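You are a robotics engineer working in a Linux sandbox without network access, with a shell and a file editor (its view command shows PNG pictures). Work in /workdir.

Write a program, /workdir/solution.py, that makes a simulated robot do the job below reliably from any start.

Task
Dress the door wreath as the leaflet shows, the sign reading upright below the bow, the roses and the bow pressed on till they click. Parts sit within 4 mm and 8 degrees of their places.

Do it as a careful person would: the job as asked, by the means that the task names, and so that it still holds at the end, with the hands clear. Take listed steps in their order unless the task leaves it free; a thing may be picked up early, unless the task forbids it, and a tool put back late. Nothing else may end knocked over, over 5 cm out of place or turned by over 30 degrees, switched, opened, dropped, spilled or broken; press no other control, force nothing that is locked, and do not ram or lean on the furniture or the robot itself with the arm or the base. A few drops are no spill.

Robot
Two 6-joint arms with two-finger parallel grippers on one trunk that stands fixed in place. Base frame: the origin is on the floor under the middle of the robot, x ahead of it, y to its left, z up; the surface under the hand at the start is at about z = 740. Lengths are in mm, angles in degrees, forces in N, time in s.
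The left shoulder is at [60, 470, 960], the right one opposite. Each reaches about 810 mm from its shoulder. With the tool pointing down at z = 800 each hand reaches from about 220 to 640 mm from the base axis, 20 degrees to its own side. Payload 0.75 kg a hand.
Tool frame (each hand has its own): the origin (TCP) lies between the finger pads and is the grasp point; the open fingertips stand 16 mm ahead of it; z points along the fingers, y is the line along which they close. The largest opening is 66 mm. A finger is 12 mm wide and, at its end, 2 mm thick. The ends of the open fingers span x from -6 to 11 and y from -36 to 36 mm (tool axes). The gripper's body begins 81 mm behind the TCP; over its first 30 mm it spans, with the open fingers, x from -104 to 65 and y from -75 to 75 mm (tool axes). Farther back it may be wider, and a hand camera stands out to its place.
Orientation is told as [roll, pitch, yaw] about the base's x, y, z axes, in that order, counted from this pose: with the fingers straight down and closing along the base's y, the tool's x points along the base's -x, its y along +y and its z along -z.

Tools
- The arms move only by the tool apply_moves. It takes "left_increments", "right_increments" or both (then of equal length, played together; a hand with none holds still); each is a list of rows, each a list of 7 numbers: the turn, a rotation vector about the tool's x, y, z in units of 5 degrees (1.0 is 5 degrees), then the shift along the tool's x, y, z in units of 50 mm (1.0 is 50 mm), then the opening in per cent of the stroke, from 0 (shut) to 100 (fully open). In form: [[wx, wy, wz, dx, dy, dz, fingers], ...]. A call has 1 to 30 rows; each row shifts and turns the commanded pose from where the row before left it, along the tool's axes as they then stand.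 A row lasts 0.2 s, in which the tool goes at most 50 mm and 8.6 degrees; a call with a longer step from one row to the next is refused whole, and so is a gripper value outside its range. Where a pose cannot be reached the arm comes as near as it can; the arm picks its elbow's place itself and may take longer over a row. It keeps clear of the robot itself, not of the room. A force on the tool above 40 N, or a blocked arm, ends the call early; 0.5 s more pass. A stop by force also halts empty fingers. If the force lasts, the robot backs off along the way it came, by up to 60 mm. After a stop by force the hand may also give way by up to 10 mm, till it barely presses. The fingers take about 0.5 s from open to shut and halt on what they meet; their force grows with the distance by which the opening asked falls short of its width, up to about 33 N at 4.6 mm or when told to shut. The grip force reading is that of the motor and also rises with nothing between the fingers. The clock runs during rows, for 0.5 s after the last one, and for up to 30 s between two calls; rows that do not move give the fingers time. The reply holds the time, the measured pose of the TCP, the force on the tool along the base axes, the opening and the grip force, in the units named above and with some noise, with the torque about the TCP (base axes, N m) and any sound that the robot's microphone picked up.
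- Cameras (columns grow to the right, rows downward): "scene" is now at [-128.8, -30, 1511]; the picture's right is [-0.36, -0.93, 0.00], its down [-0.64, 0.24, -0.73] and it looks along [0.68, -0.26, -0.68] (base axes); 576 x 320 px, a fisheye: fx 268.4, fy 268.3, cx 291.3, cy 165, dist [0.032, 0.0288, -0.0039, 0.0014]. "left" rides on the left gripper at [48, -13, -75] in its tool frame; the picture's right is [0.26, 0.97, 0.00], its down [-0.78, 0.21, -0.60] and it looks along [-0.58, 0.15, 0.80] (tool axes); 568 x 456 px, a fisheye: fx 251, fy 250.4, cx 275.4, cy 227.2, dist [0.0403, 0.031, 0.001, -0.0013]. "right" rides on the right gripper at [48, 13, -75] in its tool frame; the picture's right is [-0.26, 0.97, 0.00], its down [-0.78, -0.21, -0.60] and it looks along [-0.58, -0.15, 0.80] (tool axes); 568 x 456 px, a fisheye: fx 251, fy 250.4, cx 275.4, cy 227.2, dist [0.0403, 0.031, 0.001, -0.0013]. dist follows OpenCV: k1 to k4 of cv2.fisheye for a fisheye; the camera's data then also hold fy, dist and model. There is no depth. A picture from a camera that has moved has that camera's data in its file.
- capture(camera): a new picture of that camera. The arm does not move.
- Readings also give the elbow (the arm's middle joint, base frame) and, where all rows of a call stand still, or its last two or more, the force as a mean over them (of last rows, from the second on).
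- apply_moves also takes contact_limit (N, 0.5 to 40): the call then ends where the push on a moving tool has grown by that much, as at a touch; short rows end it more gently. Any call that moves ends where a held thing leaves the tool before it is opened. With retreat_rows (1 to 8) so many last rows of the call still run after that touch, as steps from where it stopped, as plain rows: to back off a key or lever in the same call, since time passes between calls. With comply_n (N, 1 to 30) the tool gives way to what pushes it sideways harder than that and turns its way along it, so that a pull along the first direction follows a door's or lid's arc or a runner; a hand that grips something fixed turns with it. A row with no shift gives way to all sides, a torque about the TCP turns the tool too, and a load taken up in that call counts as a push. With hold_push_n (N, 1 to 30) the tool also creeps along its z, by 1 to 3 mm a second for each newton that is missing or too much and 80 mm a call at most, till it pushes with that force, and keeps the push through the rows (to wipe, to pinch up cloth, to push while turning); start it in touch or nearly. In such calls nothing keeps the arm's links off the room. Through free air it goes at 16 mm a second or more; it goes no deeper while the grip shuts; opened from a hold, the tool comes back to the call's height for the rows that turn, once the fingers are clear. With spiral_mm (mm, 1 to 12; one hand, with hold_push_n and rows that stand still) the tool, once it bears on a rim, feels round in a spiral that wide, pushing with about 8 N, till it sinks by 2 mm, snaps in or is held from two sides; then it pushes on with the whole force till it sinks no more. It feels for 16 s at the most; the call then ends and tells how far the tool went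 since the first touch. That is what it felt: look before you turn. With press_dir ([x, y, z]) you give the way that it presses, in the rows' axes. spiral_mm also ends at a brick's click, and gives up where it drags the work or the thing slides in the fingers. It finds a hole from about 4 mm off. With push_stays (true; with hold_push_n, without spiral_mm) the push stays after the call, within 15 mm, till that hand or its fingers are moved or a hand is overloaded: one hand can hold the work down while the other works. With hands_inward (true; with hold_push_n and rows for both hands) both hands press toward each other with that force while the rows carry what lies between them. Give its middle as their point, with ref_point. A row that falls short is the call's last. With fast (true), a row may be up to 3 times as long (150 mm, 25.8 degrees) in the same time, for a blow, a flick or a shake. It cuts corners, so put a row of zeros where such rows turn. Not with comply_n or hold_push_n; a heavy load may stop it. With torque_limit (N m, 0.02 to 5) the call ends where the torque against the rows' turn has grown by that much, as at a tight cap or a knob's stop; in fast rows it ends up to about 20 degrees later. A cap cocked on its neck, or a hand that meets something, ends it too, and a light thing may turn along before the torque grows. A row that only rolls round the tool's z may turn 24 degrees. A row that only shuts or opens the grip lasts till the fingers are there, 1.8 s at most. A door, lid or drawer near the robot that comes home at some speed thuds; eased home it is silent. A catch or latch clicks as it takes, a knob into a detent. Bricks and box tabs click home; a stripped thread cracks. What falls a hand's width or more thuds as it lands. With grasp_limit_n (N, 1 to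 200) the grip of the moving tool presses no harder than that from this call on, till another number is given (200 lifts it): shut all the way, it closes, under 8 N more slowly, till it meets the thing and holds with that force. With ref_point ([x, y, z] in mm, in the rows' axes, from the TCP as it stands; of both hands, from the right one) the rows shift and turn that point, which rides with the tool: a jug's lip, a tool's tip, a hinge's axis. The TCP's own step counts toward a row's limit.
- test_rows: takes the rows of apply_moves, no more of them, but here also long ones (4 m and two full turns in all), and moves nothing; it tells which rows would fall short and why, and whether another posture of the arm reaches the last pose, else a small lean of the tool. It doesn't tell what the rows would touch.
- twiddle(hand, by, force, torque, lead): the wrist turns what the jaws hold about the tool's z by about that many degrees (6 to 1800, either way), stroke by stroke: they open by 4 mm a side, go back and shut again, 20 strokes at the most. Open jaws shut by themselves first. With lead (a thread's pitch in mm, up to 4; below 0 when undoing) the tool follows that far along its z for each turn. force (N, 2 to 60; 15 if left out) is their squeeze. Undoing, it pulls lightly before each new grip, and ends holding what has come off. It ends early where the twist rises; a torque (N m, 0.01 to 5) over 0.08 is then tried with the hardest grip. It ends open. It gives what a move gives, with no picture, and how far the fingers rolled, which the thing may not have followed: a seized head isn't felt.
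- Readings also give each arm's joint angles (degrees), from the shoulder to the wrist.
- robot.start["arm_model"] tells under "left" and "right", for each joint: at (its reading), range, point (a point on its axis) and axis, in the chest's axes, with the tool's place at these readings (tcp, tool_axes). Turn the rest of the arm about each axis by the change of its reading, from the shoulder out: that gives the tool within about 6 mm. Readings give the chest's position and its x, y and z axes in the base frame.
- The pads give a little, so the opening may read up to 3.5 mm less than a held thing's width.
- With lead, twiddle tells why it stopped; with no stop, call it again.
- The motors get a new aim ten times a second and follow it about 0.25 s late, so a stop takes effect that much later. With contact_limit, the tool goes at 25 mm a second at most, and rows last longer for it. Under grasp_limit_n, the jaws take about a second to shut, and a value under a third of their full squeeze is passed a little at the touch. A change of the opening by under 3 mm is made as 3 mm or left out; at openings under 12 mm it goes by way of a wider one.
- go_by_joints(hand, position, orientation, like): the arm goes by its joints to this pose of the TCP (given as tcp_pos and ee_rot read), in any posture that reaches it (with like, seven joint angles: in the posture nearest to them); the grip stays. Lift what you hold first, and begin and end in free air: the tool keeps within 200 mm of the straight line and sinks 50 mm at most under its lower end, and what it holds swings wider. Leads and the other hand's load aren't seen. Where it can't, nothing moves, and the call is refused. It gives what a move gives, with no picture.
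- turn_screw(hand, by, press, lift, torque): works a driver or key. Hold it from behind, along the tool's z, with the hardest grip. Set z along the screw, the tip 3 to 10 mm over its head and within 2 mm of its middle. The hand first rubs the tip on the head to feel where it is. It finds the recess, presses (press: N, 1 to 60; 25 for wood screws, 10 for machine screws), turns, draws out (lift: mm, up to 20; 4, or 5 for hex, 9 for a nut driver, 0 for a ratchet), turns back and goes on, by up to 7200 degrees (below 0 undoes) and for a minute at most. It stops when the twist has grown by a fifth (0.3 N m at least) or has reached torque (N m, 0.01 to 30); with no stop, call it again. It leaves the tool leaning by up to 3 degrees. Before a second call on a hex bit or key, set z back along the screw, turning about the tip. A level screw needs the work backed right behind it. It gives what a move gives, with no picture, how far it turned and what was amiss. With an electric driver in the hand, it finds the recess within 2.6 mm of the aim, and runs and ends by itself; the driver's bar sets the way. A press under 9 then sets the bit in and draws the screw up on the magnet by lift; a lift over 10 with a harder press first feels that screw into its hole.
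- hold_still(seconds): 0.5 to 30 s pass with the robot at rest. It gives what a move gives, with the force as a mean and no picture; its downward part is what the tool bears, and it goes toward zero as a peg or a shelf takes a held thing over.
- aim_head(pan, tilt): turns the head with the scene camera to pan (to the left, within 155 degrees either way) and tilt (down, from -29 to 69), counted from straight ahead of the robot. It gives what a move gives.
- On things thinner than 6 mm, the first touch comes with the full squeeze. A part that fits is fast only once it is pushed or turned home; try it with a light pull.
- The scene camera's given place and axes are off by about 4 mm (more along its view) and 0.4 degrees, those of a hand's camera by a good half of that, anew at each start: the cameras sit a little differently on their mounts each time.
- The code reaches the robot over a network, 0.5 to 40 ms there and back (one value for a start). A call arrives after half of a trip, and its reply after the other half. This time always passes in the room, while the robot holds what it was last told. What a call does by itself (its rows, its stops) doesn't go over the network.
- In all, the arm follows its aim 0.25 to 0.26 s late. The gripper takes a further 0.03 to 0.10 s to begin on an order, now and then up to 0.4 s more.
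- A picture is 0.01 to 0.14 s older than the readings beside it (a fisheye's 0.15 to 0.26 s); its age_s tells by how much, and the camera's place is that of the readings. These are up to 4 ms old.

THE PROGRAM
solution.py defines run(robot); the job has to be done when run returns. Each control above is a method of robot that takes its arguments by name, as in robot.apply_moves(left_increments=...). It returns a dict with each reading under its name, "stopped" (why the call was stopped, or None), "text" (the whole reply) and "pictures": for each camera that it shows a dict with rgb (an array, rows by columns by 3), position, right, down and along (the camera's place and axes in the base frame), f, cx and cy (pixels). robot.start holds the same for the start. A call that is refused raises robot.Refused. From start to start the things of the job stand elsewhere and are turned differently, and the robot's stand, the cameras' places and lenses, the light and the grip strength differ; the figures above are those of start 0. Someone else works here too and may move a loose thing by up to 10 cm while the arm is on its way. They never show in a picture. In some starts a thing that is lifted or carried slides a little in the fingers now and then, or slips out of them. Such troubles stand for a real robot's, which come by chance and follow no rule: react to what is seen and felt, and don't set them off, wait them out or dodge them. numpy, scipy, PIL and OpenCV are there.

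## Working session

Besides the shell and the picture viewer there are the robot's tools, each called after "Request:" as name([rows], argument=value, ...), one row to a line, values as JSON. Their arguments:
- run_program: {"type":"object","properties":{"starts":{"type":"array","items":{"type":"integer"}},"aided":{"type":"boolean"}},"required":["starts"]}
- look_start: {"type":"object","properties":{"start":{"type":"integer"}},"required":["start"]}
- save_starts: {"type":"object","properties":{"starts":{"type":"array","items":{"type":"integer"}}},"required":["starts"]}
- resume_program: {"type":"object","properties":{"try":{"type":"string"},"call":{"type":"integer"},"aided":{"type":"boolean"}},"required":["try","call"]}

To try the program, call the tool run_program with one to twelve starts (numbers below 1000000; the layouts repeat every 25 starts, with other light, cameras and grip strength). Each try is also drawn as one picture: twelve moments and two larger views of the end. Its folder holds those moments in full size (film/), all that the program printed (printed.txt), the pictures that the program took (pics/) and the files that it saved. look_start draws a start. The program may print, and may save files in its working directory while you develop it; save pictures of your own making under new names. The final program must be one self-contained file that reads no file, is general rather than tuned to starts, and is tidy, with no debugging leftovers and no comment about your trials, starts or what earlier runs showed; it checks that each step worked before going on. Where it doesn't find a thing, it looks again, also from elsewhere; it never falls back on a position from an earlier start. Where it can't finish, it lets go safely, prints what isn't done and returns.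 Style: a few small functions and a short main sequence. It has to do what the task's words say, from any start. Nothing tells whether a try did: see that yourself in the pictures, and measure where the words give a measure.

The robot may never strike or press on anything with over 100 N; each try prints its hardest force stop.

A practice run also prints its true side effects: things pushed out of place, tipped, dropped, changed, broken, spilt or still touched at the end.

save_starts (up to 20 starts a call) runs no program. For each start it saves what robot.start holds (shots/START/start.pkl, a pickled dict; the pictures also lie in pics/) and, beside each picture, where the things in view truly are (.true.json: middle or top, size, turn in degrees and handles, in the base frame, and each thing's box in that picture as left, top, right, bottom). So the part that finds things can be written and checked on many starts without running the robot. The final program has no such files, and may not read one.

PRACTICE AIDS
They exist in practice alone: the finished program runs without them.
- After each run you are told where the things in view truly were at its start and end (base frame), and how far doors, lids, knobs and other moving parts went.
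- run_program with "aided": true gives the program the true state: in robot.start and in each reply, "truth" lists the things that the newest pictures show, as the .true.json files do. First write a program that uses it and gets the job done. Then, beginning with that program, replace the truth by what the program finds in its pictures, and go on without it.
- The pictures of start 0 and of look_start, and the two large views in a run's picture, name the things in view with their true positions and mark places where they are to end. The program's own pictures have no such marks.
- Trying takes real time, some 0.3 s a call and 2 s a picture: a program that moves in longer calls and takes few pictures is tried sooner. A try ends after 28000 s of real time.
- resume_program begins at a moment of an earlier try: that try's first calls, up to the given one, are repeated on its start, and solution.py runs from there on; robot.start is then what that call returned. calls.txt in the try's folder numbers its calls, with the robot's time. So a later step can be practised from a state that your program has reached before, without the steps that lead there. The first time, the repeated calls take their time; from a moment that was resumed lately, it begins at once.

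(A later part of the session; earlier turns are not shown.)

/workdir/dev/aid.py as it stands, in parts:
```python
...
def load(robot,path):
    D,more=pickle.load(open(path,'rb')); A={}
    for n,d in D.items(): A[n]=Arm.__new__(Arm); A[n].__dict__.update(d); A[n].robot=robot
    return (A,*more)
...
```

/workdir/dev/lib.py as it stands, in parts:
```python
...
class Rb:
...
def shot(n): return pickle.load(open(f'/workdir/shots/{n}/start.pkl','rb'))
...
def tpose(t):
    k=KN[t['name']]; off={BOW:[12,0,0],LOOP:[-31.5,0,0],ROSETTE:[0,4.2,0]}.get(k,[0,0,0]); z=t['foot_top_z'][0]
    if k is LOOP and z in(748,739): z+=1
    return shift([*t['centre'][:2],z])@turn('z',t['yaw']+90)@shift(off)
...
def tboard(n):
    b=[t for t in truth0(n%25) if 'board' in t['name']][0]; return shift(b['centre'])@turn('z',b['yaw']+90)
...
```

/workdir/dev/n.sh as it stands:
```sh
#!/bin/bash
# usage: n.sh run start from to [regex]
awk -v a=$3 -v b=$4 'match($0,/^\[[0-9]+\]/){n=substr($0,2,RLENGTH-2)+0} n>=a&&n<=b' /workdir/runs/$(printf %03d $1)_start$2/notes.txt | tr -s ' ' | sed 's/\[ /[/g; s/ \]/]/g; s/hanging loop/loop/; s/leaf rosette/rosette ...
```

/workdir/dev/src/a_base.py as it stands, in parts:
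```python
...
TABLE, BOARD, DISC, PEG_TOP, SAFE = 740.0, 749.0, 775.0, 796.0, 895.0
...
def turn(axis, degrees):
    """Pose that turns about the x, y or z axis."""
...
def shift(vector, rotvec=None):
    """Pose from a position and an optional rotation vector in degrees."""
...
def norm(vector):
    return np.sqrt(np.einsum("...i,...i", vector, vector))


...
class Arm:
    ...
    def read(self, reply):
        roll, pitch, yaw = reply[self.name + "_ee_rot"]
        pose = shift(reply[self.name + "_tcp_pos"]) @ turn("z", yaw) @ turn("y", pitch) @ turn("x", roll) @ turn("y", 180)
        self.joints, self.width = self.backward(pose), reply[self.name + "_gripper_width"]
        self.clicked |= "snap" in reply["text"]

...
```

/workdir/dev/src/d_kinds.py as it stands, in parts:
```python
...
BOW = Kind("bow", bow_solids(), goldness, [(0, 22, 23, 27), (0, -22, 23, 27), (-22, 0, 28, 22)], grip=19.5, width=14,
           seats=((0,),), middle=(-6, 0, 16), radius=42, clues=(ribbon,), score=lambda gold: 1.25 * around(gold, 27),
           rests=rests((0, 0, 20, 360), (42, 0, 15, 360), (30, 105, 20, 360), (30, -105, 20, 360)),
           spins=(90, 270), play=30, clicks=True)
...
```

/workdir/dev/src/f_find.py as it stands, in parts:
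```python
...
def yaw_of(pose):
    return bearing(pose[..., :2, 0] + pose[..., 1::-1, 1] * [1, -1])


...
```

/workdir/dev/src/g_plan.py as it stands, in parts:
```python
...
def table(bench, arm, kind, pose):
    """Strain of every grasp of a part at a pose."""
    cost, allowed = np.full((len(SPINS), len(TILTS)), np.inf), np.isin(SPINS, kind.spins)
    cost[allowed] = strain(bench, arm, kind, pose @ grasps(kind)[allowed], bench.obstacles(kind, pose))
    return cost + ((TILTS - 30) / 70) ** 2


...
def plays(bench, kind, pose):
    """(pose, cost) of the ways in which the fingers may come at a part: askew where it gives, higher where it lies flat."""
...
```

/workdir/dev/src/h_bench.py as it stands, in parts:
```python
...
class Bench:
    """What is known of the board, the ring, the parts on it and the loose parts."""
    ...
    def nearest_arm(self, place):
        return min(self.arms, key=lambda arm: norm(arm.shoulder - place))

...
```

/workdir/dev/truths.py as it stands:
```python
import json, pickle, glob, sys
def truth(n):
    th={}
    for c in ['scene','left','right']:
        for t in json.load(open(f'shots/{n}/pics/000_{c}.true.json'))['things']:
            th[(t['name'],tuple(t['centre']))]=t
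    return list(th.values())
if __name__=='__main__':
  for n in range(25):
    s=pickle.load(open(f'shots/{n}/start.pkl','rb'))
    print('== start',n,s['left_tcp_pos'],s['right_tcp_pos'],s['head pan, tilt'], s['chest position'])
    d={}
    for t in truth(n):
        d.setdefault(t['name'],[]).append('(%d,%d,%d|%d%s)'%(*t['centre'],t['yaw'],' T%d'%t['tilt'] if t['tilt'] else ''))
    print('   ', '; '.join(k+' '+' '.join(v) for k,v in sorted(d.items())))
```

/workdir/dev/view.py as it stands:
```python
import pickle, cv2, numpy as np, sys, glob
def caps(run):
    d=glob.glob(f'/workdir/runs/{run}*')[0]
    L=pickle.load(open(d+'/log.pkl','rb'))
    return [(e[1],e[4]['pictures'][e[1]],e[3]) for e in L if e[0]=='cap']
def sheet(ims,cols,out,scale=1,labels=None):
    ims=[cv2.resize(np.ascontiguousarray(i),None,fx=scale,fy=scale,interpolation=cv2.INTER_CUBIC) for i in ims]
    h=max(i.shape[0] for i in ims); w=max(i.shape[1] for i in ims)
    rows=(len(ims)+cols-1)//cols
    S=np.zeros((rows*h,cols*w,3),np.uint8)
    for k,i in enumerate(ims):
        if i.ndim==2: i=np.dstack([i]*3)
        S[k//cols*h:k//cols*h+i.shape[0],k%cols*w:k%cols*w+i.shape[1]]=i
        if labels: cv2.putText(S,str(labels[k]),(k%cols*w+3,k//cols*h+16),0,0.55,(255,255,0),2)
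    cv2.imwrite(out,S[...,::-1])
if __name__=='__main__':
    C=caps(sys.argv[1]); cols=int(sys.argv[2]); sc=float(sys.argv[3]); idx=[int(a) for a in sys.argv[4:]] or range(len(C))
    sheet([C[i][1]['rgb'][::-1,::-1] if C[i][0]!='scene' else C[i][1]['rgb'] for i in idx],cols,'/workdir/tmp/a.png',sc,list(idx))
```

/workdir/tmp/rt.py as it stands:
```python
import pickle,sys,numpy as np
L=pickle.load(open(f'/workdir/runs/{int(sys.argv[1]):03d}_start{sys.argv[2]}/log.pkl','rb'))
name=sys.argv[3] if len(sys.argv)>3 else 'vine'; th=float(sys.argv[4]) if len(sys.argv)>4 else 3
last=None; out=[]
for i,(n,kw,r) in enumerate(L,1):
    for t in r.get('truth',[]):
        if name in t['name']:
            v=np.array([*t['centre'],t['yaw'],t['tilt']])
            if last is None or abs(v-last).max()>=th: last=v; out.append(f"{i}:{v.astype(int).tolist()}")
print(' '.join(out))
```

```bash
cd /workdir && W=190 dev/n.sh 37 12 1480 2700 'plan|grab|TROUBLE|inspect|within|last look|settle 7|>>' | head -80; python3 tmp/rt.py 37 12 bow | tail -20
```

```text
[1505] inspect bow 0.55 [756.6 -316.1 742.7] 0 -5 parterr [-2.4 3 2.7] T 0 yaw 0 #210
[1505] within grasp [14.973986088816975, inf, inf]
[1516] plan bow 1 right 34.9
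[1516] plan bow 73 right 21.6
[1516] plan bow 145 right 21.5
[1522] last look bow 0.49 [-2 0.1 -0.1] parterr [-4.4 3.1 2.6] T 0 yaw 0 #215
[1528] grab bow 0.0 [2 0.6 3] [9.6 61.8 54.1 34.6 21 -94.2]
[1528] TROUBLE the fingers did not close on the bow as they should
[1565] inspect bow 0.5 [763.3 -320.1 742.9] 1 -21 parterr [-2.9 3.2 2.9] T 0 yaw 0 #219
[1565] within grasp [13.796858766972763, inf, inf]
[1576] plan bow 1 right 33.3
[1576] plan bow 73 right 21.0
[1576] plan bow 145 right 21.0
[1582] last look bow 0.44 [-2.1 0.3 0.1] parterr [-5.1 3.5 3] T 0 yaw 0 #224
[1588] grab bow 0.0 [1.7 2.7 4] [7.5 62.8 55.9 63.7 19.3 -93.4]
[1588] TROUBLE the fingers did not close on the bow as they should
[1624] inspect bow 0.47 [771.6 -327.3 743.7] 21 -3 parterr [-1.4 7.1 22.7] T 23 yaw -1 #228
[1624] within grasp [19.002821370761254, inf, inf]
[1635] plan bow 1 None inf
[1635] plan bow 73 right 25.7
[1635] plan bow 145 right 25.7
[1641] last look bow 0.5 [-3 -0.6 1.1] parterr [-4.5 6.5 23.8] T 23 yaw -1 #233
[1653] grab bow 0.0 [1.3 -11.9 -1.9] [10.5 64 48.8 -0.2 23.4 -97.4]
[1653] TROUBLE the fingers did not close on the bow as they should
[1689] inspect bow 0.47 [778.2 -330.6 742.5] 0 59 parterr [-3 4.1 2.5] T 0 yaw 0 #237
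[1689] within grasp [12.41987693750136, inf, inf]
[1700] plan bow 1 None inf
[1700] plan bow 73 right 20.5
[1700] plan bow 145 right 20.4
[1706] last look bow 0.38 [-1.4 -1 0.8] parterr [-4.4 3.1 3.3] T 0 yaw -1 #242
[1713] grab bow 0.0 [2.2 -0.6 4] [16 64.6 54.3 -78 15.4 98.1]
[1713] TROUBLE the fingers did not close on the bow as they should
[1749] inspect bow 0.44 [778.3 -331.6 743] 1 66 parterr [-2.4 3.4 3] T 0 yaw -1 #246
[1749] within grasp [13.962670048462876, inf, inf]
[1760] plan bow 1 None inf
[1760] plan bow 73 right 21.5
[1760] plan bow 145 right 21.5
[1766] last look bow 0.46 [-2.6 -1.6 -0.4] parterr [-4.9 1.7 2.6] T 0 yaw -1 #251
[1773] grab bow 0.0 [1.2 -0 0.8] [11.6 64.6 50 -11 14.7 52.7]
[1773] TROUBLE the fingers did not close on the bow as they should
[1810] inspect bow 0.48 [780.8 -323.5 741.7] 0 47 parterr [-1.4 3.8 1.7] T 0 yaw 0 #255
[1810] within grasp [23.370700259972583, inf, inf]
[1821] plan bow 1 None inf
[1821] plan bow 73 right 30.8
[1821] plan bow 145 right 30.8
[1827] last look bow 0.47 [-2.3 -1.2 0.7] parterr [-3.7 2.6 2.4] T 0 yaw -1 #260
[1834] grab bow 0.0 [2.2 2.3 3.4] [12.4 65.9 46.8 -10.4 16.4 51.2]
[1834] TROUBLE the fingers did not close on the bow as they should
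[1870] inspect bow 0.44 [787.6 -315.1 745.1] 22 36 parterr [-2.7 7.4 24.1] T 23 yaw -3 #264
[1870] within grasp [inf, inf, inf]
[1881] plan bow 1 None inf
[1881] plan bow 73 None inf
[1881] plan bow 145 None inf
[1881] TROUBLE the bow is out of reach
[1916] inspect bow 0.49 [787 -315.1 745.5] 23 36 parterr [-3.3 7.4 24.5] T 23 yaw -3 #272
[1916] within grasp [inf, inf, inf]
[1927] plan bow 1 None inf
[1927] plan bow 73 None inf
[1927] plan bow 145 None inf
[1927] TROUBLE the bow is out of reach
1:[747, -318, 754, -95, 0] 1524:[749, -318, 753, -94, 10] 1526:[750, -319, 752, -95, 15] 1527:[760, -324, 760, -114, 24] 1529:[752, -316, 752, -113, 14] 1531:[755, -319, 754, -111, 0] 1587:[760, -320, 757, -112, 11] 1589:[768, -324, 758, -92, 23] 1591:[761, -334, 753, -92, 23] 1646:[761, -330, 751, -90, 19] 1652:[775, -344, 755, -30, 5] 1653:[775, -345, 754, -30, 0] 1654:[772, -347, 752, -32, 17] 1656:[775, -345, 754, -31, 0] 1712:[775, -346, 754, -24, 4] 1713:[776, -346, 754, -24, 0] 1714:[776, -349, 753, -23, 11] 1716:[776, -346, 754, -23, 0] 1772:[782, -340, 761, -24, 28] 1774:[776, -340, 754, -42, 17] 1776:[774, -336, 754, -43, 0] 1830:[775, -336, 754, -43, 4] 1832:[774, -337, 752, -42, 18] 1833:[786, -327, 760, -40, 26] 1835:[781, -330, 753, -51, 23]
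```

```bash
cd /workdir && cat tmp/v3.py | head -40; cat runs/039_start12/notes.txt | cut -c1-200 | head -40
```

```text
exec(open('/workdir/dev/lib.py').read())
import re
for d in sorted(glob.glob('/workdir/runs/0[23]*_start*')):
    if not os.path.exists(d+'/notes.txt') or not os.path.exists(d+'/cal.pkl'): continue
    N=open(d+'/notes.txt').read().split('\n'); idx=[i for i,l in enumerate(N) if 'grab bow' in l or ('in the way' in l and any('last look bow' in m for m in N[max(0,i-6):i]))]
    if not idx: continue
    run,st=map(int,re.findall(r'(\d+)_start(\d+)',d)[0])
    if run<25: continue
    R=Replay(run,st)
    for i in idx:
        n=int(N[i][1:N[i].index(']')]); k=max(j for j in range(n) if R.L[j][0]=='apply_moves' and 'grasp_limit_n' not in R.L[j][1])
        name='left' if 'left_increments' in R.L[k][1] else 'right'; arm=R.arms[name]; arm.read(R.L[k][2]); T=arm.tool()
        c=R.caps(1,n)[-1]; t=[t for t in R.truth(c) if t['name']=='gold bow']
        if not t: continue
        t=t[0]; M=inverse(turn('z',t['yaw']+90))@T; y=M[:3,1]*np.sign(M[0,1]); z=M[:3,2]
        a=np.degrees(np.arcsin(y[2])); b=bearing(y); side=np.cross(UP,y); side/=norm(side); tl=np.degrees(np.arctan2(z@side,-z@np.cross(y,side)))
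        nxt=[l for l in N[i+1:i+4] if 'TROUBLE' in l or 'in_hand' in l][:1]
        print(run,st,n,name,'T',t['tilt'],'a %.0f b %.0f tilt %.0f'%(a,b,tl),'camdown' if T[2,0]<0 else '',N[i][N[i].index(']')+2:][:36],'|',nxt and nxt[0][6:50])
[3] bench
[15] inspect bow 0.54 [ 757.  -316.3  742.8] 0 -5 parterr [-1.9  2.8  2.8] T 0 yaw 0 #3
[15] cost -45 9.574133428056054 90 55
[27] grab bow 0.0 [ 3.8 -3.   9.7] [  4.6  65.5  50.3  63.9  30.  -85.5]
[27] the fingers did not close on the bow as they should
[29] [([766.0, -308.0, 764.0], -154.0, 48)] 0.0 want -139.63483117553073
[32] [([766.0, -308.0, 764.0], -154.0, 48)] 0.0
[48] inspect bow 0.38 [ 762.8 -305.4  747.1] 46 -66 parterr [-8.2 14.5 17.1] T 48 yaw -1 #6
[48] real time 47.073657274246216 cpu 24.578624759 pictures 10
```

```bash
cd /workdir && timeout 500 python3 -u tmp/v3.py 2>&1 | cut -c1-150 | tail -90
```

```text
35 1 717 right T 48 a -21 b 13 tilt 16  grab bow 3.2 [ 1.9 -0.8  3.3] [ 24.9 | TROUBLE the fingers did not close on the bow
35 1 786 right T 0 a -10 b 31 tilt 18 camdown grab bow 15.5 [ 0.2 -0.3  0.5] [ 20. | in_hand bow 0.09 [ 1.3 -1.   0.1] [ 1.7  0. 
35 1 839 right T 0 a 1 b 1 tilt 45 camdown grab bow 12.8 [0.9 0.7 0.9] [ 25.9   | in_hand bow 0.26 [ 0.7 -0.1 -0.4] [-0.3  0.1
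35 16 358 right T 0 a -0 b 1 tilt 31 camdown grab bow 12.8 [ 0.5  0.9 -0.5] [ 18. | in_hand bow 0.38 [-0.2 -0.4 -0.6] [0.6 0.2 0
35 16 465 right T 0 a -0 b 1 tilt 15 camdown grab bow 12.8 [0.7 1.  0.9] [40.3 41 | in_hand bow 0.45 [-0.3 -0.6 -0.2] [0.5 0.1 0
35 16 517 right T 0 a -0 b 1 tilt 15 camdown grab bow 12.8 [ 0.2 -0.6 -0.5] [ 31. | in_hand bow 0.43 [-0.3  0.1 -0.3] [-1.4 -0. 
35 16 571 right T 0 a -0 b 1 tilt 20 camdown grab bow 12.8 [-0.6  0.4 -0.2] [ 24. | in_hand bow 0.41 [-0.  -0.3 -0.4] [-0.3  0. 
35 16 623 right T 0 a 0 b 1 tilt 15 camdown grab bow 12.8 [ 1.  -0.5 -0.9] [27.8 | in_hand bow 0.44 [-0.3 -1.2 -0.3] [1.6 0.2 0
35 16 716 right T 0 a 0 b 1 tilt 15 camdown grab bow 12.8 [-0.   0.  -0.2] [27.9 | in_hand bow 0.43 [-0.1 -1.1 -0.4] [ 1.2  0.1
35 16 771 right T 0 a 0 b 1 tilt 15 camdown grab bow 12.8 [-0.9  1.4 -1. ] [27.8 | in_hand bow 0.43 [-0.4 -0.6 -0. ] [0.5 0.  0
35 16 823 right T 0 a -0 b 1 tilt 15 camdown grab bow 13.0 [ 0.7  0.6 -0.4] [27.8 | in_hand bow 0.43 [-0.5 -1.1 -0.8] [ 1.3  0.2
35 16 874 right T 0 a -0 b 2 tilt 15 camdown grab bow 12.8 [-0.5 -1.5 -0.8] [27.2 | in_hand bow 0.44 [ 0.4 -0.6 -0.1] [-0.  -0.1
35 16 964 right T 0 a 0 b 2 tilt 15 camdown grab bow 12.8 [ 0.9 -0.9 -0.3] [27.3 | in_hand bow 0.44 [ 0.2 -1.  -0.1] [1.3 0.1 0
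35 16 1018 right T 0 a 0 b 2 tilt 15 camdown grab bow 12.8 [-0.3 -0.2 -0.4] [27.4 |  in_hand bow 0.43 [ 0.2 -0.8 -0.2] [1.  0.1 
35 16 1070 right T 0 a 0 b 1 tilt 15 camdown grab bow 12.8 [ 0.5 -0.3 -0.6] [27.3 |  in_hand bow 0.44 [-0.2 -1.4 -0.2] [2.7 0.2 
35 16 1126 right T 0 a -0 b 1 tilt 15 camdown grab bow 12.8 [-0.1  0.  -0.6] [27.4 |  in_hand bow 0.42 [-0.2 -0.7 -0.2] [0.7 0.1 
35 16 1221 right T 0 a -0 b 1 tilt 15 camdown grab bow 12.8 [0.1 0.4 1. ] [27.  43 |  in_hand bow 0.45 [-0.1 -0.9  0.1] [ 1.1 -0.
35 16 1274 right T 0 a 0 b 1 tilt 15 camdown grab bow 12.8 [0.4 0.2 0.5] [27.2 43 |  in_hand bow 0.43 [-0.7 -0.7 -0.7] [0.5 0.2 
35 16 1327 right T 0 a -0 b 1 tilt 15 camdown grab bow 12.8 [ 0.4 -0.2  0. ] [26.7 |  in_hand bow 0.44 [-0.1 -1.  -0.2] [1.1 0.1 
35 16 1380 right T 0 a -0 b 1 tilt 16 camdown grab bow 12.8 [ 0.7  0.6 -0.1] [26.6 |  in_hand bow 0.43 [-0.5 -1.1 -0.1] [1.5 0.1 
35 16 1472 right T 0 a -0 b 1 tilt 15 camdown grab bow 12.8 [-0.4  0.9  0. ] [26.7 |  in_hand bow 0.44 [ 0.2 -0.8  0. ] [1.1 0.2 
35 16 1525 right T 0 a 0 b 1 tilt 15 camdown grab bow 12.8 [-0.   0.3 -0.1] [26.7 |  in_hand bow 0.44 [ 0.1 -0.9  0.1] [1.5 0.1 
35 16 1578 right T 0 a 0 b 1 tilt 15 camdown grab bow 12.8 [0.7 0.5 1.6] [26.5 43 |  in_hand bow 0.44 [-1.1 -0.8 -1. ] [0.6 0.2 
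35 16 1629 right T 0 a -0 b 0 tilt 15 camdown grab bow 12.8 [-0.6  0.3 -0.2] [26.8 |  in_hand bow 0.44 [-0.6 -0.8 -0.2] [1.1 0.2 
35 16 1676 right T 0 a -0 b 1 tilt 20 camdown grab bow 12.8 [-0.1  0.9 -0.1] [26.5 |  in_hand bow 0.4 [ 0.3 -0.3  0.1] [0.1 0.  0
35 16 1730 right T 0 a -0 b 1 tilt 30 camdown grab bow 12.8 [-1.   1.5  0.5] [ 34. |  in_hand bow 0.41 [-0.2 -0.5 -0.2] [ 0.4 -0.
35 16 1782 right T 0 a 10 b 11 tilt 60 camdown grab bow 12.8 [-0.3 -0.1 -0. ] [  30 |  in_hand bow 0.24 [-0.   0.5  0.4] [ 0.1 -0.
35 16 1859 right T 0 a -0 b 0 tilt 35 camdown grab bow 12.8 [ 0.2 -0.  -1.2] [ 33. |  in_hand bow 0.37 [-0.5 -0.2 -0.1] [ 0.3 -0.
35 16 1912 right T 0 a -0 b 1 tilt 30 camdown grab bow 12.8 [-0.5  0.1  0.3] [ 34. |  in_hand bow 0.39 [-0.2 -0.3 -0.7] [0.3 0.1 
35 16 1969 right T 0 a -0 b 1 tilt 30 camdown grab bow 12.8 [-0.6  0.7 -0.2] [ 35. |  in_hand bow 0.4 [-0.5 -0.3 -0.3] [ 0.6  0.3
35 16 2025 right T 0 a -0 b 2 tilt 30 camdown grab bow 12.8 [-0.1  0.1  1.3] [ 34. |  in_hand bow 0.39 [-0.7  0.  -0.6] [-0.5  0.
35 22 475 right T 48 a 38 b 0 tilt 5 camdown grab bow 0.0 [-3.2 -5.  -8.8] [ 20.6 | TROUBLE the fingers did not close on the bow
35 22 624 right T 33 a -0 b 11 tilt 31  TROUBLE the right arm stopped short: | []
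35 22 1160 right T 48 a -42 b 29 tilt 24  grab bow 26.2 [0.6 1.9 1.3] [ 30.2   |  TROUBLE the fingers did not close on the bo
35 24 299 right T 48 a -44 b -15 tilt 29 camdown grab bow 12.9 [2.  0.1 2.5] [ -2.1   | TROUBLE the right arm stopped short: stopped
35 24 345 right T 48 a -35 b -1 tilt 14 camdown grab bow 12.5 [1.6 0.2 1.9] [ -4.5   | in_hand bow 0.49 [ 0.  -1.5  0.9] [ 3.1  0.2
35 24 399 right T 0 a 0 b 0 tilt 40 camdown grab bow 12.9 [-2.1 -1.8  0.5] [ 30. | in_hand bow 0.38 [ 0.5 -0.3 -0.8] [-0.2 -0. 
35 24 456 left T 0 a -0 b 1 tilt -35 camdown grab bow 12.9 [ 0.2  1.2 -1.6] [ 31. | []
35 24 493 left T 0 a -0 b 0 tilt -35 camdown grab bow 12.9 [-0.1 -0.1  1.1] [ 32. | []
35 24 526 left T 0 a -0 b 0 tilt -35 camdown grab bow 12.9 [0.  0.  0.6] [ 32.5   | []
35 24 558 left T 0 a -0 b 0 tilt -35 camdown grab bow 12.9 [0.  0.2 0.5] [ 33.    | TROUBLE the bow does not lie as it should
36 1 562 right T 33 a -1 b 1 tilt -36 camdown grab bow 12.8 [ 2.3 -3.7  1.3] [ -1. | in_hand bow 0.32 [ 0.  -1.1 -0.3] [ 2.1  0.1
36 1 620 right T 0 a 0 b 2 tilt -30 camdown grab bow 12.8 [-0.1  0.2 -0.3] [ 24. | in_hand bow 0.33 [-0.5  0.4  0.3] [-1.7  0.1
36 1 673 right T 0 a 0 b 2 tilt -25 camdown grab bow 12.8 [-0.5 -2.1  0.1] [ 12. | in_hand bow 0.36 [-0.4  0.3  0.1] [-1.8  0.1
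36 1 728 right T 0 a 0 b 1 tilt -26 camdown grab bow 12.8 [1.4 0.1 1. ] [ 12.    | in_hand bow 0.35 [-0.9  0.4  0.1] [-2.   0.2
36 1 822 right T 0 a 1 b 1 tilt -25 camdown grab bow 12.8 [-0.4 -1.1 -0.1] [ 12. | in_hand bow 0.34 [-0.3  0.4  0.1] [-2.4  0.2
36 1 877 right T 0 a -0 b 1 tilt -25 camdown grab bow 12.8 [0.3 1.1 0.7] [ 12.7   | in_hand bow 0.39 [-0.9  0.2 -0.1] [-1.6  0.1
36 22 461 right T 48 a 35 b -1 tilt -1 camdown grab bow 15.1 [ 1.3 -1.8  2.2] [ 16. | in_hand bow 0.27 [-0.  -0.2 -0.2] [-1.   0. 
36 22 519 right T 48 a -35 b 13 tilt -23 camdown grab bow 0.0 [1.1 0.2 1.7] [ 34.7  5 | TROUBLE the fingers did not close on the bow
36 22 582 right T 48 a -46 b 29 tilt -24 camdown grab bow 14.3 [ 1.  -0.9  0.3] [ 37. | in_hand bow 0.37 [ 0.9 -0.6  0.1] [ 1.8 -1.2
36 22 639 right T 0 a 0 b 1 tilt -26 camdown grab bow 12.7 [1.9 0.9 3.1] [ 24.3   | in_hand bow 0.19 [-2.6  0.7 -0.6] [-2.3  0.4
36 22 694 right T 0 a 1 b 2 tilt 50 camdown grab bow 12.7 [0.2 0.3 0.8] [ 37.    | in_hand bow 0.28 [ 0.3 -0.3 -0.5] [ 0.2  0.1
36 24 303 right T 48 a -45 b -14 tilt 29 camdown grab bow 12.9 [0.9 2.1 1.8] [ -2.2   | in_hand bow 0.37 [0.9 0.2 0.4] [-3.4 -0.2 -2
37 0 1348 right T 0 a 0 b -0 tilt 25 camdown grab bow 12.9 [ 1.1 -0.8 -0.2] [  9. |  in_hand bow 0.37 [ 0.1  0.  -0.1] [-1.4  0.
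37 12 1528 right T 0 a 31 b -22 tilt 36 camdown grab bow 0.0 [2.  0.6 3. ] [  9.6  6 |  TROUBLE the fingers did not close on the bo
37 12 1588 right T 0 a 11 b -30 tilt 54 camdown grab bow 0.0 [1.7 2.7 4. ] [  7.5  6 |  TROUBLE the fingers did not close on the bo
37 12 1653 right T 23 a 42 b 20 tilt -4  grab bow 0.0 [  1.3 -11.9  -1.9] [ 1 |  TROUBLE the fingers did not close on the bo
37 12 1713 right T 0 a 11 b 20 tilt -57 camdown grab bow 0.0 [ 2.2 -0.6  4. ] [ 16.  |  TROUBLE the fingers did not close on the bo
37 12 1773 right T 0 a 31 b -1 tilt -40 camdown grab bow 0.0 [ 1.2 -0.   0.8] [ 11.6 |  TROUBLE the fingers did not close on the bo
37 12 1834 right T 0 a 30 b 21 tilt -41 camdown grab bow 0.0 [2.2 2.3 3.4] [ 12.4  6 |  TROUBLE the fingers did not close on the bo
37 16 1374 right T 0 a 0 b 1 tilt 45 camdown grab bow 12.6 [0.1 0.9 0.7] [  14.8  |  in_hand bow 0.37 [-0.7 -0.9 -0.6] [ 2.4  0.
37 16 1429 left T 0 a -0 b 1 tilt -21 camdown grab bow 13.2 [ 1.1 -0.5  0. ] [59.9 |  in_hand bow 0.41 [ 0.5  0.5 -0.3] [-1.2  0.
37 19 1340 right T 0 a 31 b -1 tilt 5 camdown grab bow 0.0 [ 1.8 -0.1  5.8] [ 20.7 |  TROUBLE the fingers did not close on the bo
37 19 1408 right T 0 a 30 b -13 tilt 18  grab bow 13.3 [0.6 0.1 1.7] [17.4 57 |  in_hand bow 0.44 [-1.2  0.8  0.1] [-3.7  0.
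37 19 1464 right T 0 a 0 b -1 tilt 40 camdown grab bow 12.6 [0.7 0.6 0.1] [ 52.8   |  in_hand bow 0.33 [ 0.6 -0.9 -0.6] [ 1.3  0.
37 19 1555 right T 0 a 0 b -1 tilt 40 camdown grab bow 12.6 [-0.2 -0.6 -1.9] [  22 |  in_hand bow 0.38 [ 0.7 -0.4 -0.6] [ 0.2  0.
37 2 1347 right T 0 a -10 b -10 tilt -37 camdown grab bow 13.3 [ 0.2 -1.   0.8] [  7. |  in_hand bow 0.37 [ 0.5 -1.3 -0.4] [ 2.3 -0.
37 2 1402 right T 0 a -0 b -1 tilt 30 camdown grab bow 13.0 [ 0.5 -0.3 -0.5] [ 31. |  in_hand bow 0.36 [-0.3 -0.3 -0.3] [ 1.4 -0.
37 2 1569 right T 179 a 0 b 12 tilt 0 camdown grab bow 13.9 [-4.1  6.1  2.7] [ 33. |  in_hand bow 0.36 [-2.7  0.2 -1.5] [1.  0.  
37 2 1639 right T 179 a 10 b -3 tilt -25 camdown grab bow 13.9 [ 0.6 -0.6 -0.3] [ 39. |  in_hand bow 0.31 [ 0.5  2.2 -0.2] [-7.8  0.
37 2 1743 right T 179 a 2 b -6 tilt -25 camdown grab bow 13.3 [0.3 1.2 0.5] [ 31.8   |  in_hand bow 0.29 [-0.2  1.9  0.1] [-6.1 -0.
37 2 1844 right T 179 a 1 b -5 tilt -25 camdown grab bow 13.3 [ 0.5 -0.   0.3] [ 31. |  in_hand bow 0.29 [-0.   2.1  0.1] [-6.  -0.
37 2 1945 right T 179 a 1 b -5 tilt -25 camdown grab bow 13.3 [-0.4 -0.6 -0.1] [ 32. |  in_hand bow 0.27 [0.  2.  0.3] [-6.3 -0.3  
37 2 2043 right T 179 a 1 b -5 tilt -25 camdown grab bow 12.7 [-0.4 -0.1  0.5] [ 31. |  in_hand bow 0.25 [ 0.6  0.9 -0.1] [-3.1 -0.
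37 2 2145 right T 179 a 1 b -5 tilt -25 camdown grab bow 13.3 [ 1.   1.1 -0.2] [ 31. |  in_hand bow 0.28 [-0.   1.9  0.1] [-6.  -0.
37 2 2242 right T 179 a 2 b -5 tilt -26 camdown grab bow 13.3 [-0.4  0.7  0.4] [ 30. |  in_hand bow 0.27 [-0.1  2.  -0.1] [-6.5 -0.
37 21 1326 right T 0 a 10 b -1 tilt -16 camdown grab bow 13.1 [ 1.1 -0.3  0.6] [ 19. |  in_hand bow 0.46 [-0.2  0.9 -0.1] [-1.7  0.
37 21 1381 right T 0 a 0 b -0 tilt 40 camdown grab bow 12.7 [-0.7 -0.6  0.9] [ 43. |  in_hand bow 0.38 [-0.8 -0.6 -0.8] [2.8 0.1 
37 22 1624 right T 48 a 37 b 1 tilt 4 camdown grab bow 14.9 [ 1.2 -0.6  2.2] [ 21. |  in_hand bow 0.28 [-1.1  0.2  0. ] [-2.2  0.
37 22 1679 right T 48 a -46 b -13 tilt 35 camdown grab bow 12.7 [0.9 0.8 1.5] [ -0.3   |  in_hand bow 0.4 [ 0.   0.4 -0.2] [-2.6  0.1
37 23 1345 right T 0 a 10 b 0 tilt 20 camdown grab bow 13.0 [0.2 0.3 0.6] [ 22.7   |  in_hand bow 0.43 [ 0.7 -0.8  0.2] [ 2.4  0.
37 23 1399 left T 0 a 0 b 0 tilt -35 camdown grab bow 12.6 [ 0.2 -2.3  1.7] [ 61. |  in_hand bow 0.4 [-0.7  0.5 -0.1] [-1.9 -0.1
37 24 1249 right T 48 a -36 b -1 tilt 24 camdown grab bow 13.2 [ 0.2 -0.4  0. ] [ -3. |  in_hand bow 0.46 [ 1.  -0.3  0.5] [-0.4 -0.
37 3 1555 right T 0 a -0 b 0 tilt -26 camdown grab bow 13.0 [ 1.3 -0.8 -0.5] [ 16. |  in_hand bow 0.4 [ 0.4 -0.2  0.8] [-0.1  0.2
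37 3 1644 right T 0 a 1 b 0 tilt 40 camdown grab bow 12.7 [ 1.6  2.3 -0.3] [ 43. |  in_hand bow 0.35 [ 0.1 -0.7 -0.6] [ 1.5 -0.
37 5 1258 right T 0 a 0 b 0 tilt -26 camdown grab bow 12.7 [ 0.6  0.5 -0.5] [ 27. |  in_hand bow 0.43 [ 0.7 -0.1 -0.2] [-1.1  0.
37 5 1310 right T 0 a 1 b 1 tilt 40 camdown grab bow 12.7 [ 0.9 -0.  -0.8] [ 38. |  in_hand bow 0.3 [-0.1 -0.7 -1.1] [ 0.6 -0.1
38 12 25 right T 0 a 0 b -90 tilt 40 camdown grab bow 0.0 [0.6 0.7 2.7] [ 18.   6 | []
38 12 57 right T 0 a -0 b 89 tilt -40 camdown grab bow 0.0 [-0.1  0.8 -0. ] [ 16.7 | []
39 12 27 right T 0 a 0 b -45 tilt 55 camdown grab bow 0.0 [ 3.8 -3.   9.7] [  4.6 | []
```

```bash
cd /workdir && cat dev/lib.py; ls shots | tr '\n' ' '; ls shots/12 shots/12/pics; python3 -c "
import json;print(json.load(open('shots/12/pics/000_scene.true.json')))" | cut -c1-1500; ls -t tmp/*.py | head -20 | tr '\n' ' '
```

```text
import sys, glob, pickle, time
sys.path.insert(0,'/workdir/dev')
for f in sorted(glob.glob('/workdir/dev/src/[a-w]_*.py')): exec(compile(open(f).read(),f,'exec'))
TRACE=lambda *a,**k:None
from view import sheet
from truths import truth as truth0
np.set_printoptions(precision=2,suppress=True,linewidth=220)
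class Rb:
    def __init__(s,start): s.start=start
def shot(n): return pickle.load(open(f'/workdir/shots/{n}/start.pkl','rb'))
def rgb(v): return (np.clip(v.colour,0,1)*255).astype(np.uint8)
def crop(view,c,half,solids=(),n=300,gamma=1,solids2=()):
    eye=view.pose[:3,3]; d=np.asarray(c,float)-eye; D=norm(d); d/=D
    r=np.cross(d,[0,0,1.]); r/=norm(r); u=np.cross(r,d); a=np.linspace(-half,half,n)
    uv=view.project(c+a[None,:,None]*r-a[:,None,None]*u).astype(np.float32)
    im=cv2.remap(rgb(view),uv,None,cv2.INTER_CUBIC)
    if gamma!=1: im=(255*(im/255.)**gamma).astype(np.uint8)
    for S,col in((solids,(0,255,255)),(solids2,(255,0,255))):
      if len(S):
        P,N,_=outline(view.project,S,3.0); ok=sample(view.clear,view.project(P))[0]>.9; Q=P-eye; Q=Q*(D/(Q@d))[:,None]
        for x,y,o in zip(Q@r,Q@u,ok): cv2.circle(im,(int(round((x+half)/(2*half)*(n-1))),int(round((half-y)/(2*half)*(n-1)))),1 if o else 0,col,-1)
    return im
def mkview(im,pose,focus,centre,dist,hand=None):
    v=View(dict(rgb=im,f=focus[0],fy=focus[1],cx=centre[0],cy=centre[1],dist=list(dist),position=pose[:3,3],right=pose[:3,0],down=pose[:3,1],along=pose[:3,2]))
    if hand is not None: v.name,v.tool=hand[:2]; v.hide(v.tool,finger_solids(hand[2]),6)
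    return v
def data(n,tag='020'):
    o=pickle.load(open(f'/workdir/runs/{tag}_start{n}/views.pkl','rb'))
    return dict(scene=mkview(*o['scene'][0]),truth=o['scene'][1],survey=[mkview(*p) for p,_ in o['survey']],close=[(t,[mkview(*p) for p,_ in V],[x for _,x in V]) for t,V in o['close']])
def runlog(tag): return pickle.load(open(glob.glob(f'/workdir/runs/{tag}')[0]+'/log.pkl','rb'))
def u8(x): return (np.clip(x,0,1)*255).astype(np.uint8)
KN={'red rose head':RED,'white rose head':WHITE,'leaf rosette':ROSETTE,'gold bow':BOW,'hanging loop':LOOP,'welcome sign':SIGN}
def tpose(t):
    k=KN[t['name']]; off={BOW:[12,0,0],LOOP:[-31.5,0,0],ROSETTE:[0,4.2,0]}.get(k,[0,0,0]); z=t['foot_top_z'][0]
    if k is LOOP and z in(748,739): z+=1
    return shift([*t['centre'][:2],z])@turn('z',t['yaw']+90)@shift(off)
def data2(n,tag='021'):
    o=pickle.load(open(f'/workdir/runs/{tag}_start{n}/views.pkl','rb'))
    T={}
    for a,V in o['survey'].items():
        for p,tr in V:
            for t in tr: T[t['name'],tuple(t['centre'])]=t
    return dict(scene=mkview(*o['scene'][0]),truth=list(T.values()),survey={a:[mkview(*p) for p,_ in V] for a,V in o['survey'].items()},close=[(t,V) for t,V in o['close']],cal=o['cal'],start=o['start'])
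def tboard(n):
    b=[t for t in truth0(n%25) if 'board' in t['name']][0]; return shift(b['centre'])@turn('z',b['yaw']+90)
import json, os
class Replay:
    """Views of a finished run by call number (as in notes.txt)."""
    def __init__(s,run,start):
        s.d=glob.glob(f'/workdir/runs/{run:03d}_start{start}')[0]; s.L=pickle.load(open(s.d+'/log.pkl','rb'))
        F=sorted((f for f in glob.glob(s.d+'/pics/*.png') if '/000_' not in f),key=lambda f:int(os.path.basename(f).split('_')[0]))
        s.files=dict(zip(s.caps(1,99999),F))
        s.arms={a:Arm(Rb(shot(0)),a) for a in('left','right')}
        if os.path.exists(s.d+'/cal.pkl'):
            for a,(e,b,m) in pickle.load(open(s.d+'/cal.pkl','rb')).items(): s.arms[a].errors,s.arms[a].base,s.arms[a].mount=e,b,m
        else:
            for h in pickle.load(open(s.d+'/hand.pkl','rb')): s.arms[h['hand'][0][0][5][0]].errors=h['errors']
            for a,arm in s.arms.items():
                n=[n for n in s.caps(1,200) if s.L[n-1][1]['camera']==a][0]; arm.read(s.L[n-2][2]); arm.mount=inverse(arm.forward(arm.joints))@camera_pose(s.pic(n,a))
    def pic(s,n,a):
        f=s.files[n][:-4]; p=json.load(open(f+'.json')); p['rgb']=cv2.imread(f+'.png')[...,::-1]; return p
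    def caps(s,a,b): return [n for n in range(a,min(b,len(s.L))+1) if s.L[n-1][0]=='capture']
    def view(s,n):
        a=s.L[n-1][1]['camera']
        if a=='scene': return View(s.pic(n,a))
        s.arms[a].read(s.L[n-2][2]); return View(s.pic(n,a),s.arms[a])
    def truth(s,n): return s.L[n-1][2].get('truth',[])
    def last(s,n,count=3): return [s.view(c) for c in s.caps(max(1,n-80),n)[-count:]]
0 1 10 11 12 13 14 15 16 17 18 19 2 20 21 22 23 24 3 4 5 6 7 8 9 shots/12:
pics
start.pkl

shots/12/pics:
000_left.json
000_left.png
000_left.true.json
000_right.json
000_right.png
000_right.true.json
000_scene.json
000_scene.png
000_scene.true.json
{'time_s': 0.0, 'things': [{'name': 'vine ring', 'centre': [503.0, -13.0, 772.0], 'size': [244.0, 244.0, 47.0], 'yaw': -91.0, 'tilt': 0, 'foot_top_z': [749.0, 796.0], 'box': [175, 211, 248, 273]}, {'name': 'leaf rosette', 'centre': [685.0, 338.0, 754.0], 'size': [80.0, 84.0, 11.0], 'yaw': 112.0, 'tilt': 0, 'foot_top_z': [749.0, 760.0], 'box': [113, 221, 134, 238]}, {'name': 'leaf rosette', 'centre': [633.0, 196.0, 754.0], 'size': [80.0, 84.0, 11.0], 'yaw': -66.0, 'tilt': 0, 'foot_top_z': [749.0, 760.0], 'box': [144, 223, 165, 242]}, {'name': 'leaf rosette', 'centre': [532.0, 352.0, 754.0], 'size': [80.0, 84.0, 11.0], 'yaw': 177.0, 'tilt': 0, 'foot_top_z': [749.0, 760.0], 'box': [105, 249, 129, 272]}, {'name': 'leaf rosette', 'centre': [480.0, 222.0, 754.0], 'size': [80.0, 84.0, 11.0], 'yaw': -102.0, 'tilt': 0, 'foot_top_z': [749.0, 760.0], 'box': [138, 253, 162, 276]}, {'name': 'welcome sign', 'centre': [397.0, 254.0, 761.0], 'size': [224.0, 40.0, 5.0], 'yaw': -91.0, 'tilt': 0, 'foot_top_z': [759.0, 764.0], 'box': [107, 264, 179, 308]}, {'name': 'hanging loop', 'centre': [605.0, -220.0, 754.0], 'size': [50.0, 80.0, 11.0], 'yaw':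 114.0, 'tilt': 1, 'foot_top_z': [748.0, 760.0], 'box': [250, 201, 266, 215]}, {'name': 'red rose head', 'centre': [332.0, -138.0, 771.0], 'size': [54.0, 54.0, 43.0], 'yaw': -165.0, 'tilt': 0, 'foot_top_z': [749.0, 792.0], 'box': [251, 257, 269, 274]}, {'name': 'red rose head', 'centre': [458.0, -287.0, 771.0], 'size': [54.0, 54.0, 43.0], 'yaw': -91.0,
tmp/w7.py tmp/w6.py tmp/slips2.py tmp/rt.py tmp/w5.py tmp/w4.py tmp/w3.py tmp/w2.py tmp/w1.py tmp/ed.py tmp/v8.py tmp/v7.py tmp/v6.py tmp/v5.py tmp/v4.py tmp/v3.py tmp/v2.py tmp/v1.py tmp/u3.py tmp/f3.py 
```

```bash
cd /workdir && cat > tmp/x1.py <<'EOF'
exec(open('/workdir/dev/lib.py').read())
for n in range(25):
    T=truth0(n); b=[t for t in T if t['name']=='gold bow']
    if not b: print(n,'none'); continue
    t=b[0]; bench=Bench(Rb(shot(n))); bench.board=tboard(n); bench.board[2,3]=BOARD; bench.ring=shift([430,0,DISC])
    if t['tilt']>10: print(n,t['centre'],'tilt',t['tilt']); continue
    pose=tpose(t); arm=bench.nearest_arm(pose[:3,3])
    o=[(table(bench,arm,BOW,aim).min()+e,i) for i,(aim,e) in enumerate(plays(bench,BOW,pose))]; c,i=min(o)
    spun=[table(bench,arm,BOW,pose@turn('z',a)).min() for a in range(-75,91,15)]
    print(n,t['centre'],'yaw',round(yaw_of(pose)),'dist',round(norm((pose[:3,3]-arm.shoulder)[:2])),'best %.1f a %d b %d'%(c,i//7*10-30,i%7*10-30),np.round(spun,0))
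EOF
timeout 500 python3 -u tmp/x1.py
```

```text
0 [665.0, -381.0, 763.0] yaw -91 dist 610 best 0.5 a 0 b 0 [inf  3.  1.  1.  1.  1.  1.  1.  1.  1.  3. inf]
1 [674.0, -387.0, 758.0] tilt 33
2 [724.0, -299.0, 754.0] yaw 163 dist 675 best 6.9 a 10 b -10 [ 4.  4.  4.  5.  7. inf inf inf inf inf inf  5.]
3 [649.0, -258.0, 763.0] yaw 135 dist 621 best 0.9 a 0 b 0 [ 1.  1.  1.  1.  1.  1.  1.  2.  7. inf inf  3.]
4 [704.0, -458.0, 763.0] yaw 154 dist 633 best 2.2 a 10 b 0 [ 1.  1.  1.  1.  2.  5. inf inf inf  3.  1.  1.]
5 [621.0, -275.0, 763.0] yaw 54 dist 604 best 1.4 a 0 b 0 [ 1.  2.  7. inf  3.  1.  1.  1.  1.  1.  1.  1.]
6 [667.0, -282.0, 754.0] yaw -77 dist 635 best 1.8 a 0 b 0 [inf inf  3.  2.  2.  2.  1.  1.  1.  3. inf inf]
7 [654.0, -273.0, 763.0] yaw 32 dist 637 best 3.3 a -10 b 10 [ 1.  2.  4. inf inf inf  6.  2.  1.  1.  1.  1.]
8 [656.0, -304.0, 763.0] yaw 164 dist 608 best 1.4 a 0 b 0 [ 1.  0.  1.  1.  1.  1.  4. inf 10.  2.  1.  1.]
9 [708.0, -326.0, 754.0] yaw -58 dist 668 best 2.9 a 0 b 0 [inf  5.  4.  3.  3.  3.  3. inf inf inf inf inf]
10 [662.0, -395.0, 763.0] yaw -9 dist 618 best 2.2 a -10 b 0 [ 1.  1.  1.  1.  2. inf inf inf  2.  1.  1.  1.]
11 [764.0, -366.0, 754.0] yaw 113 dist 709 best 4.0 a 0 b 0 [inf inf 11.  5.  4.  4.  7. inf inf inf inf inf]
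12 [747.0, -318.0, 754.0] yaw -5 dist 715 best 15.8 a -30 b -20 [ 6.  6. 11. inf inf inf inf inf inf inf inf  7.]
13 [633.0, -332.0, 763.0] yaw -77 dist 589 best 0.9 a 0 b 0 [2. 1. 1. 1. 1. 1. 1. 1. 1. 1. 2. 3.]
14 [666.0, -346.0, 763.0] yaw -90 dist 616 best 0.6 a 0 b 0 [inf  5.  1.  1.  1.  1.  1.  1.  1.  1.  2. inf]
15 [748.0, -226.0, 754.0] yaw -55 dist 733 best 10.5 a -10 b 0 [inf inf inf 11.  9. 12. inf inf inf inf inf inf]
16 [592.0, -201.0, 763.0] yaw -10 dist 606 best 1.1 a 0 b 0 [ 1.  1.  1.  1.  1.  1.  2. inf inf  2.  1.  1.]
17 [697.0, -237.0, 754.0] yaw 23 dist 690 best 12.0 a -30 b 0 [ 5.  6. inf inf inf inf inf inf inf  6.  5.  4.]
18 [647.0, -458.0, 763.0] yaw 54 dist 594 best 0.6 a 0 b 0 [1. 3. 4. 2. 1. 1. 1. 0. 0. 0. 1. 1.]
19 [683.0, -232.0, 754.0] yaw 20 dist 679 best 8.9 a -30 b 0 [ 2.  2.  8. inf inf inf inf inf inf  4.  3.  3.]
20 [759.0, -387.0, 754.0] yaw -147 dist 693 best 7.1 a 20 b 10 [inf inf inf inf inf inf inf  4.  2.  2.  2.  3.]
21 [633.0, -316.0, 763.0] yaw 36 dist 605 best 1.7 a -10 b 0 [ 1.  1.  2. inf inf  2.  1.  1.  1.  1.  0.  1.]
22 [684.0, -319.0, 764.0] tilt 48
23 [601.0, -172.0, 763.0] yaw 0 dist 628 best 2.2 a -10 b 0 [ 1.  1.  1.  1.  2.  4. inf inf inf  3.  2.  1.]
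24 [641.0, -376.0, 764.0] tilt 48
```

```bash
cd /workdir && cat tmp/f3.py; cat tmp/sub.py; W=150 dev/n.sh 37 2 1400 2400 'inspect bow'
```

```text
exec(open('/workdir/dev/lib.py').read())
if len(sys.argv)>2: exec(open(sys.argv[2]).read())
ims=[]; lab=[]; rng=np.random.default_rng(0)
for nm in sys.argv[1].split(','):
  r=[]
  for n,t,V in pickle.load(open(f'tmp/C_{nm}.pkl','rb')):
    k=KN[t['name']]; V=[mkview(*p) for p in V]
    P=tpose(t); near=apply(P,k.middle) if t['tilt']<5 else np.array(t['centre'],float); near=near+rng.normal(0,7,3); near[2]=BOARD+k.middle[2]-2
    t0=time.time(); Q,s=recognise(k,V,near,tboard(int(n.split("_")[1]))); dt=time.time()-t0
    e=Q[:3,3]-P[:3,3]; dy=wrap(yaw_of(Q)-yaw_of(P),{ROSETTE:72,RED:1e-3,WHITE:1e-3,SIGN:180}.get(k,360))
    bad=abs(tilt_of(Q)-t['tilt'])>(6 if t['tilt']>5 else 4) or t['tilt']<5 and (norm(e)>11 or abs(dy)>4)
    r.append((norm(e) if t['tilt']<5 else np.nan,s,dt))
    if bad or t['tilt']>5 or s<.36:
        print(n,k.name,'BAD' if bad else '',t['tilt'],round(tilt_of(Q)),e.round(1),round(dy),round(s,2))
        if bad or s<.36:
          for v in V[:3:2]: ims.append(crop(v,apply(Q,k.middle),125 if k is SIGN else 55,[apply(Q,s) for s in k.solids],220)); lab.append(f'{n} {s:.2f} T{t["tilt"]}')
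  r=np.array(r); print(k.name,len(r),'err med/max',np.nanmedian(r[:,0]).round(1),np.nanmax(r[:,0]).round(1),'score min/10%/med',np.percentile(r[:,1],[0,10,50]).round(2),'time',r[:,2].mean().round(1))
if ims: sheet(ims[:48],8,'tmp/a.png',1,lab)
def sub(f,a,b,n=1):
    s=open('/workdir/dev/src/'+f).read(); assert a in s,(f,a); open('/workdir/dev/src/'+f,'w').write(s.replace(a,b) if n==0 else s.replace(a,b,n))
def between(f,a,b,new):
    s=open('/workdir/dev/src/'+f).read(); i=s.index(a); j=s.index(b,i) if b else len(s); open('/workdir/dev/src/'+f,'w').write(s[:i]+new+s[j:])
[1428] inspect bow 0.32 [503.2 -186.4 747.7] 1 132 parterr [-16.4 12.9 -0.3] T 179 yaw -177 #200
[1481] inspect bow 0.21 [554.9 -58.9 743.3] 1 -69 parterr [35.3 140.4 -4.7] T 179 yaw -18 #205
[1496] inspect bow 0.37 [504.9 -186.4 741.4] 5 130 parterr [-14.6 13 -6.6] T 179 yaw -179 #208
[1600] inspect bow 0.43 [403.3 -296.8 743.1] 8 177 parterr [-24.7 -2.2 -4.9] T 179 yaw -180 #223
[1714] inspect bow 0.38 [575.6 -201 745] 4 -93 parterr [-1.7 -30 -3] T 179 yaw 174 #242
[1814] inspect bow 0.37 [576.1 -202.1 745.5] 4 -92 parterr [-1.3 -30.1 -2.5] T 179 yaw 175 #257
[1918] inspect bow 0.37 [574.1 -201.2 745.5] 4 -92 parterr [-1 -30.1 -2.5] T 179 yaw 174 #272
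[2017] inspect bow 0.38 [575.7 -201.8 745.5] 4 -92 parterr [-1.5 -29.8 -2.5] T 179 yaw 174 #287
[2117] inspect bow 0.37 [577.5 -203.1 745.3] 4 -91 parterr [-0.7 -30.1 -2.7] T 179 yaw 175 #302
[2217] inspect bow 0.37 [575.1 -201 744.6] 4 -83 parterr [2.8 -29.7 -3.4] T 179 yaw 174 #317
```

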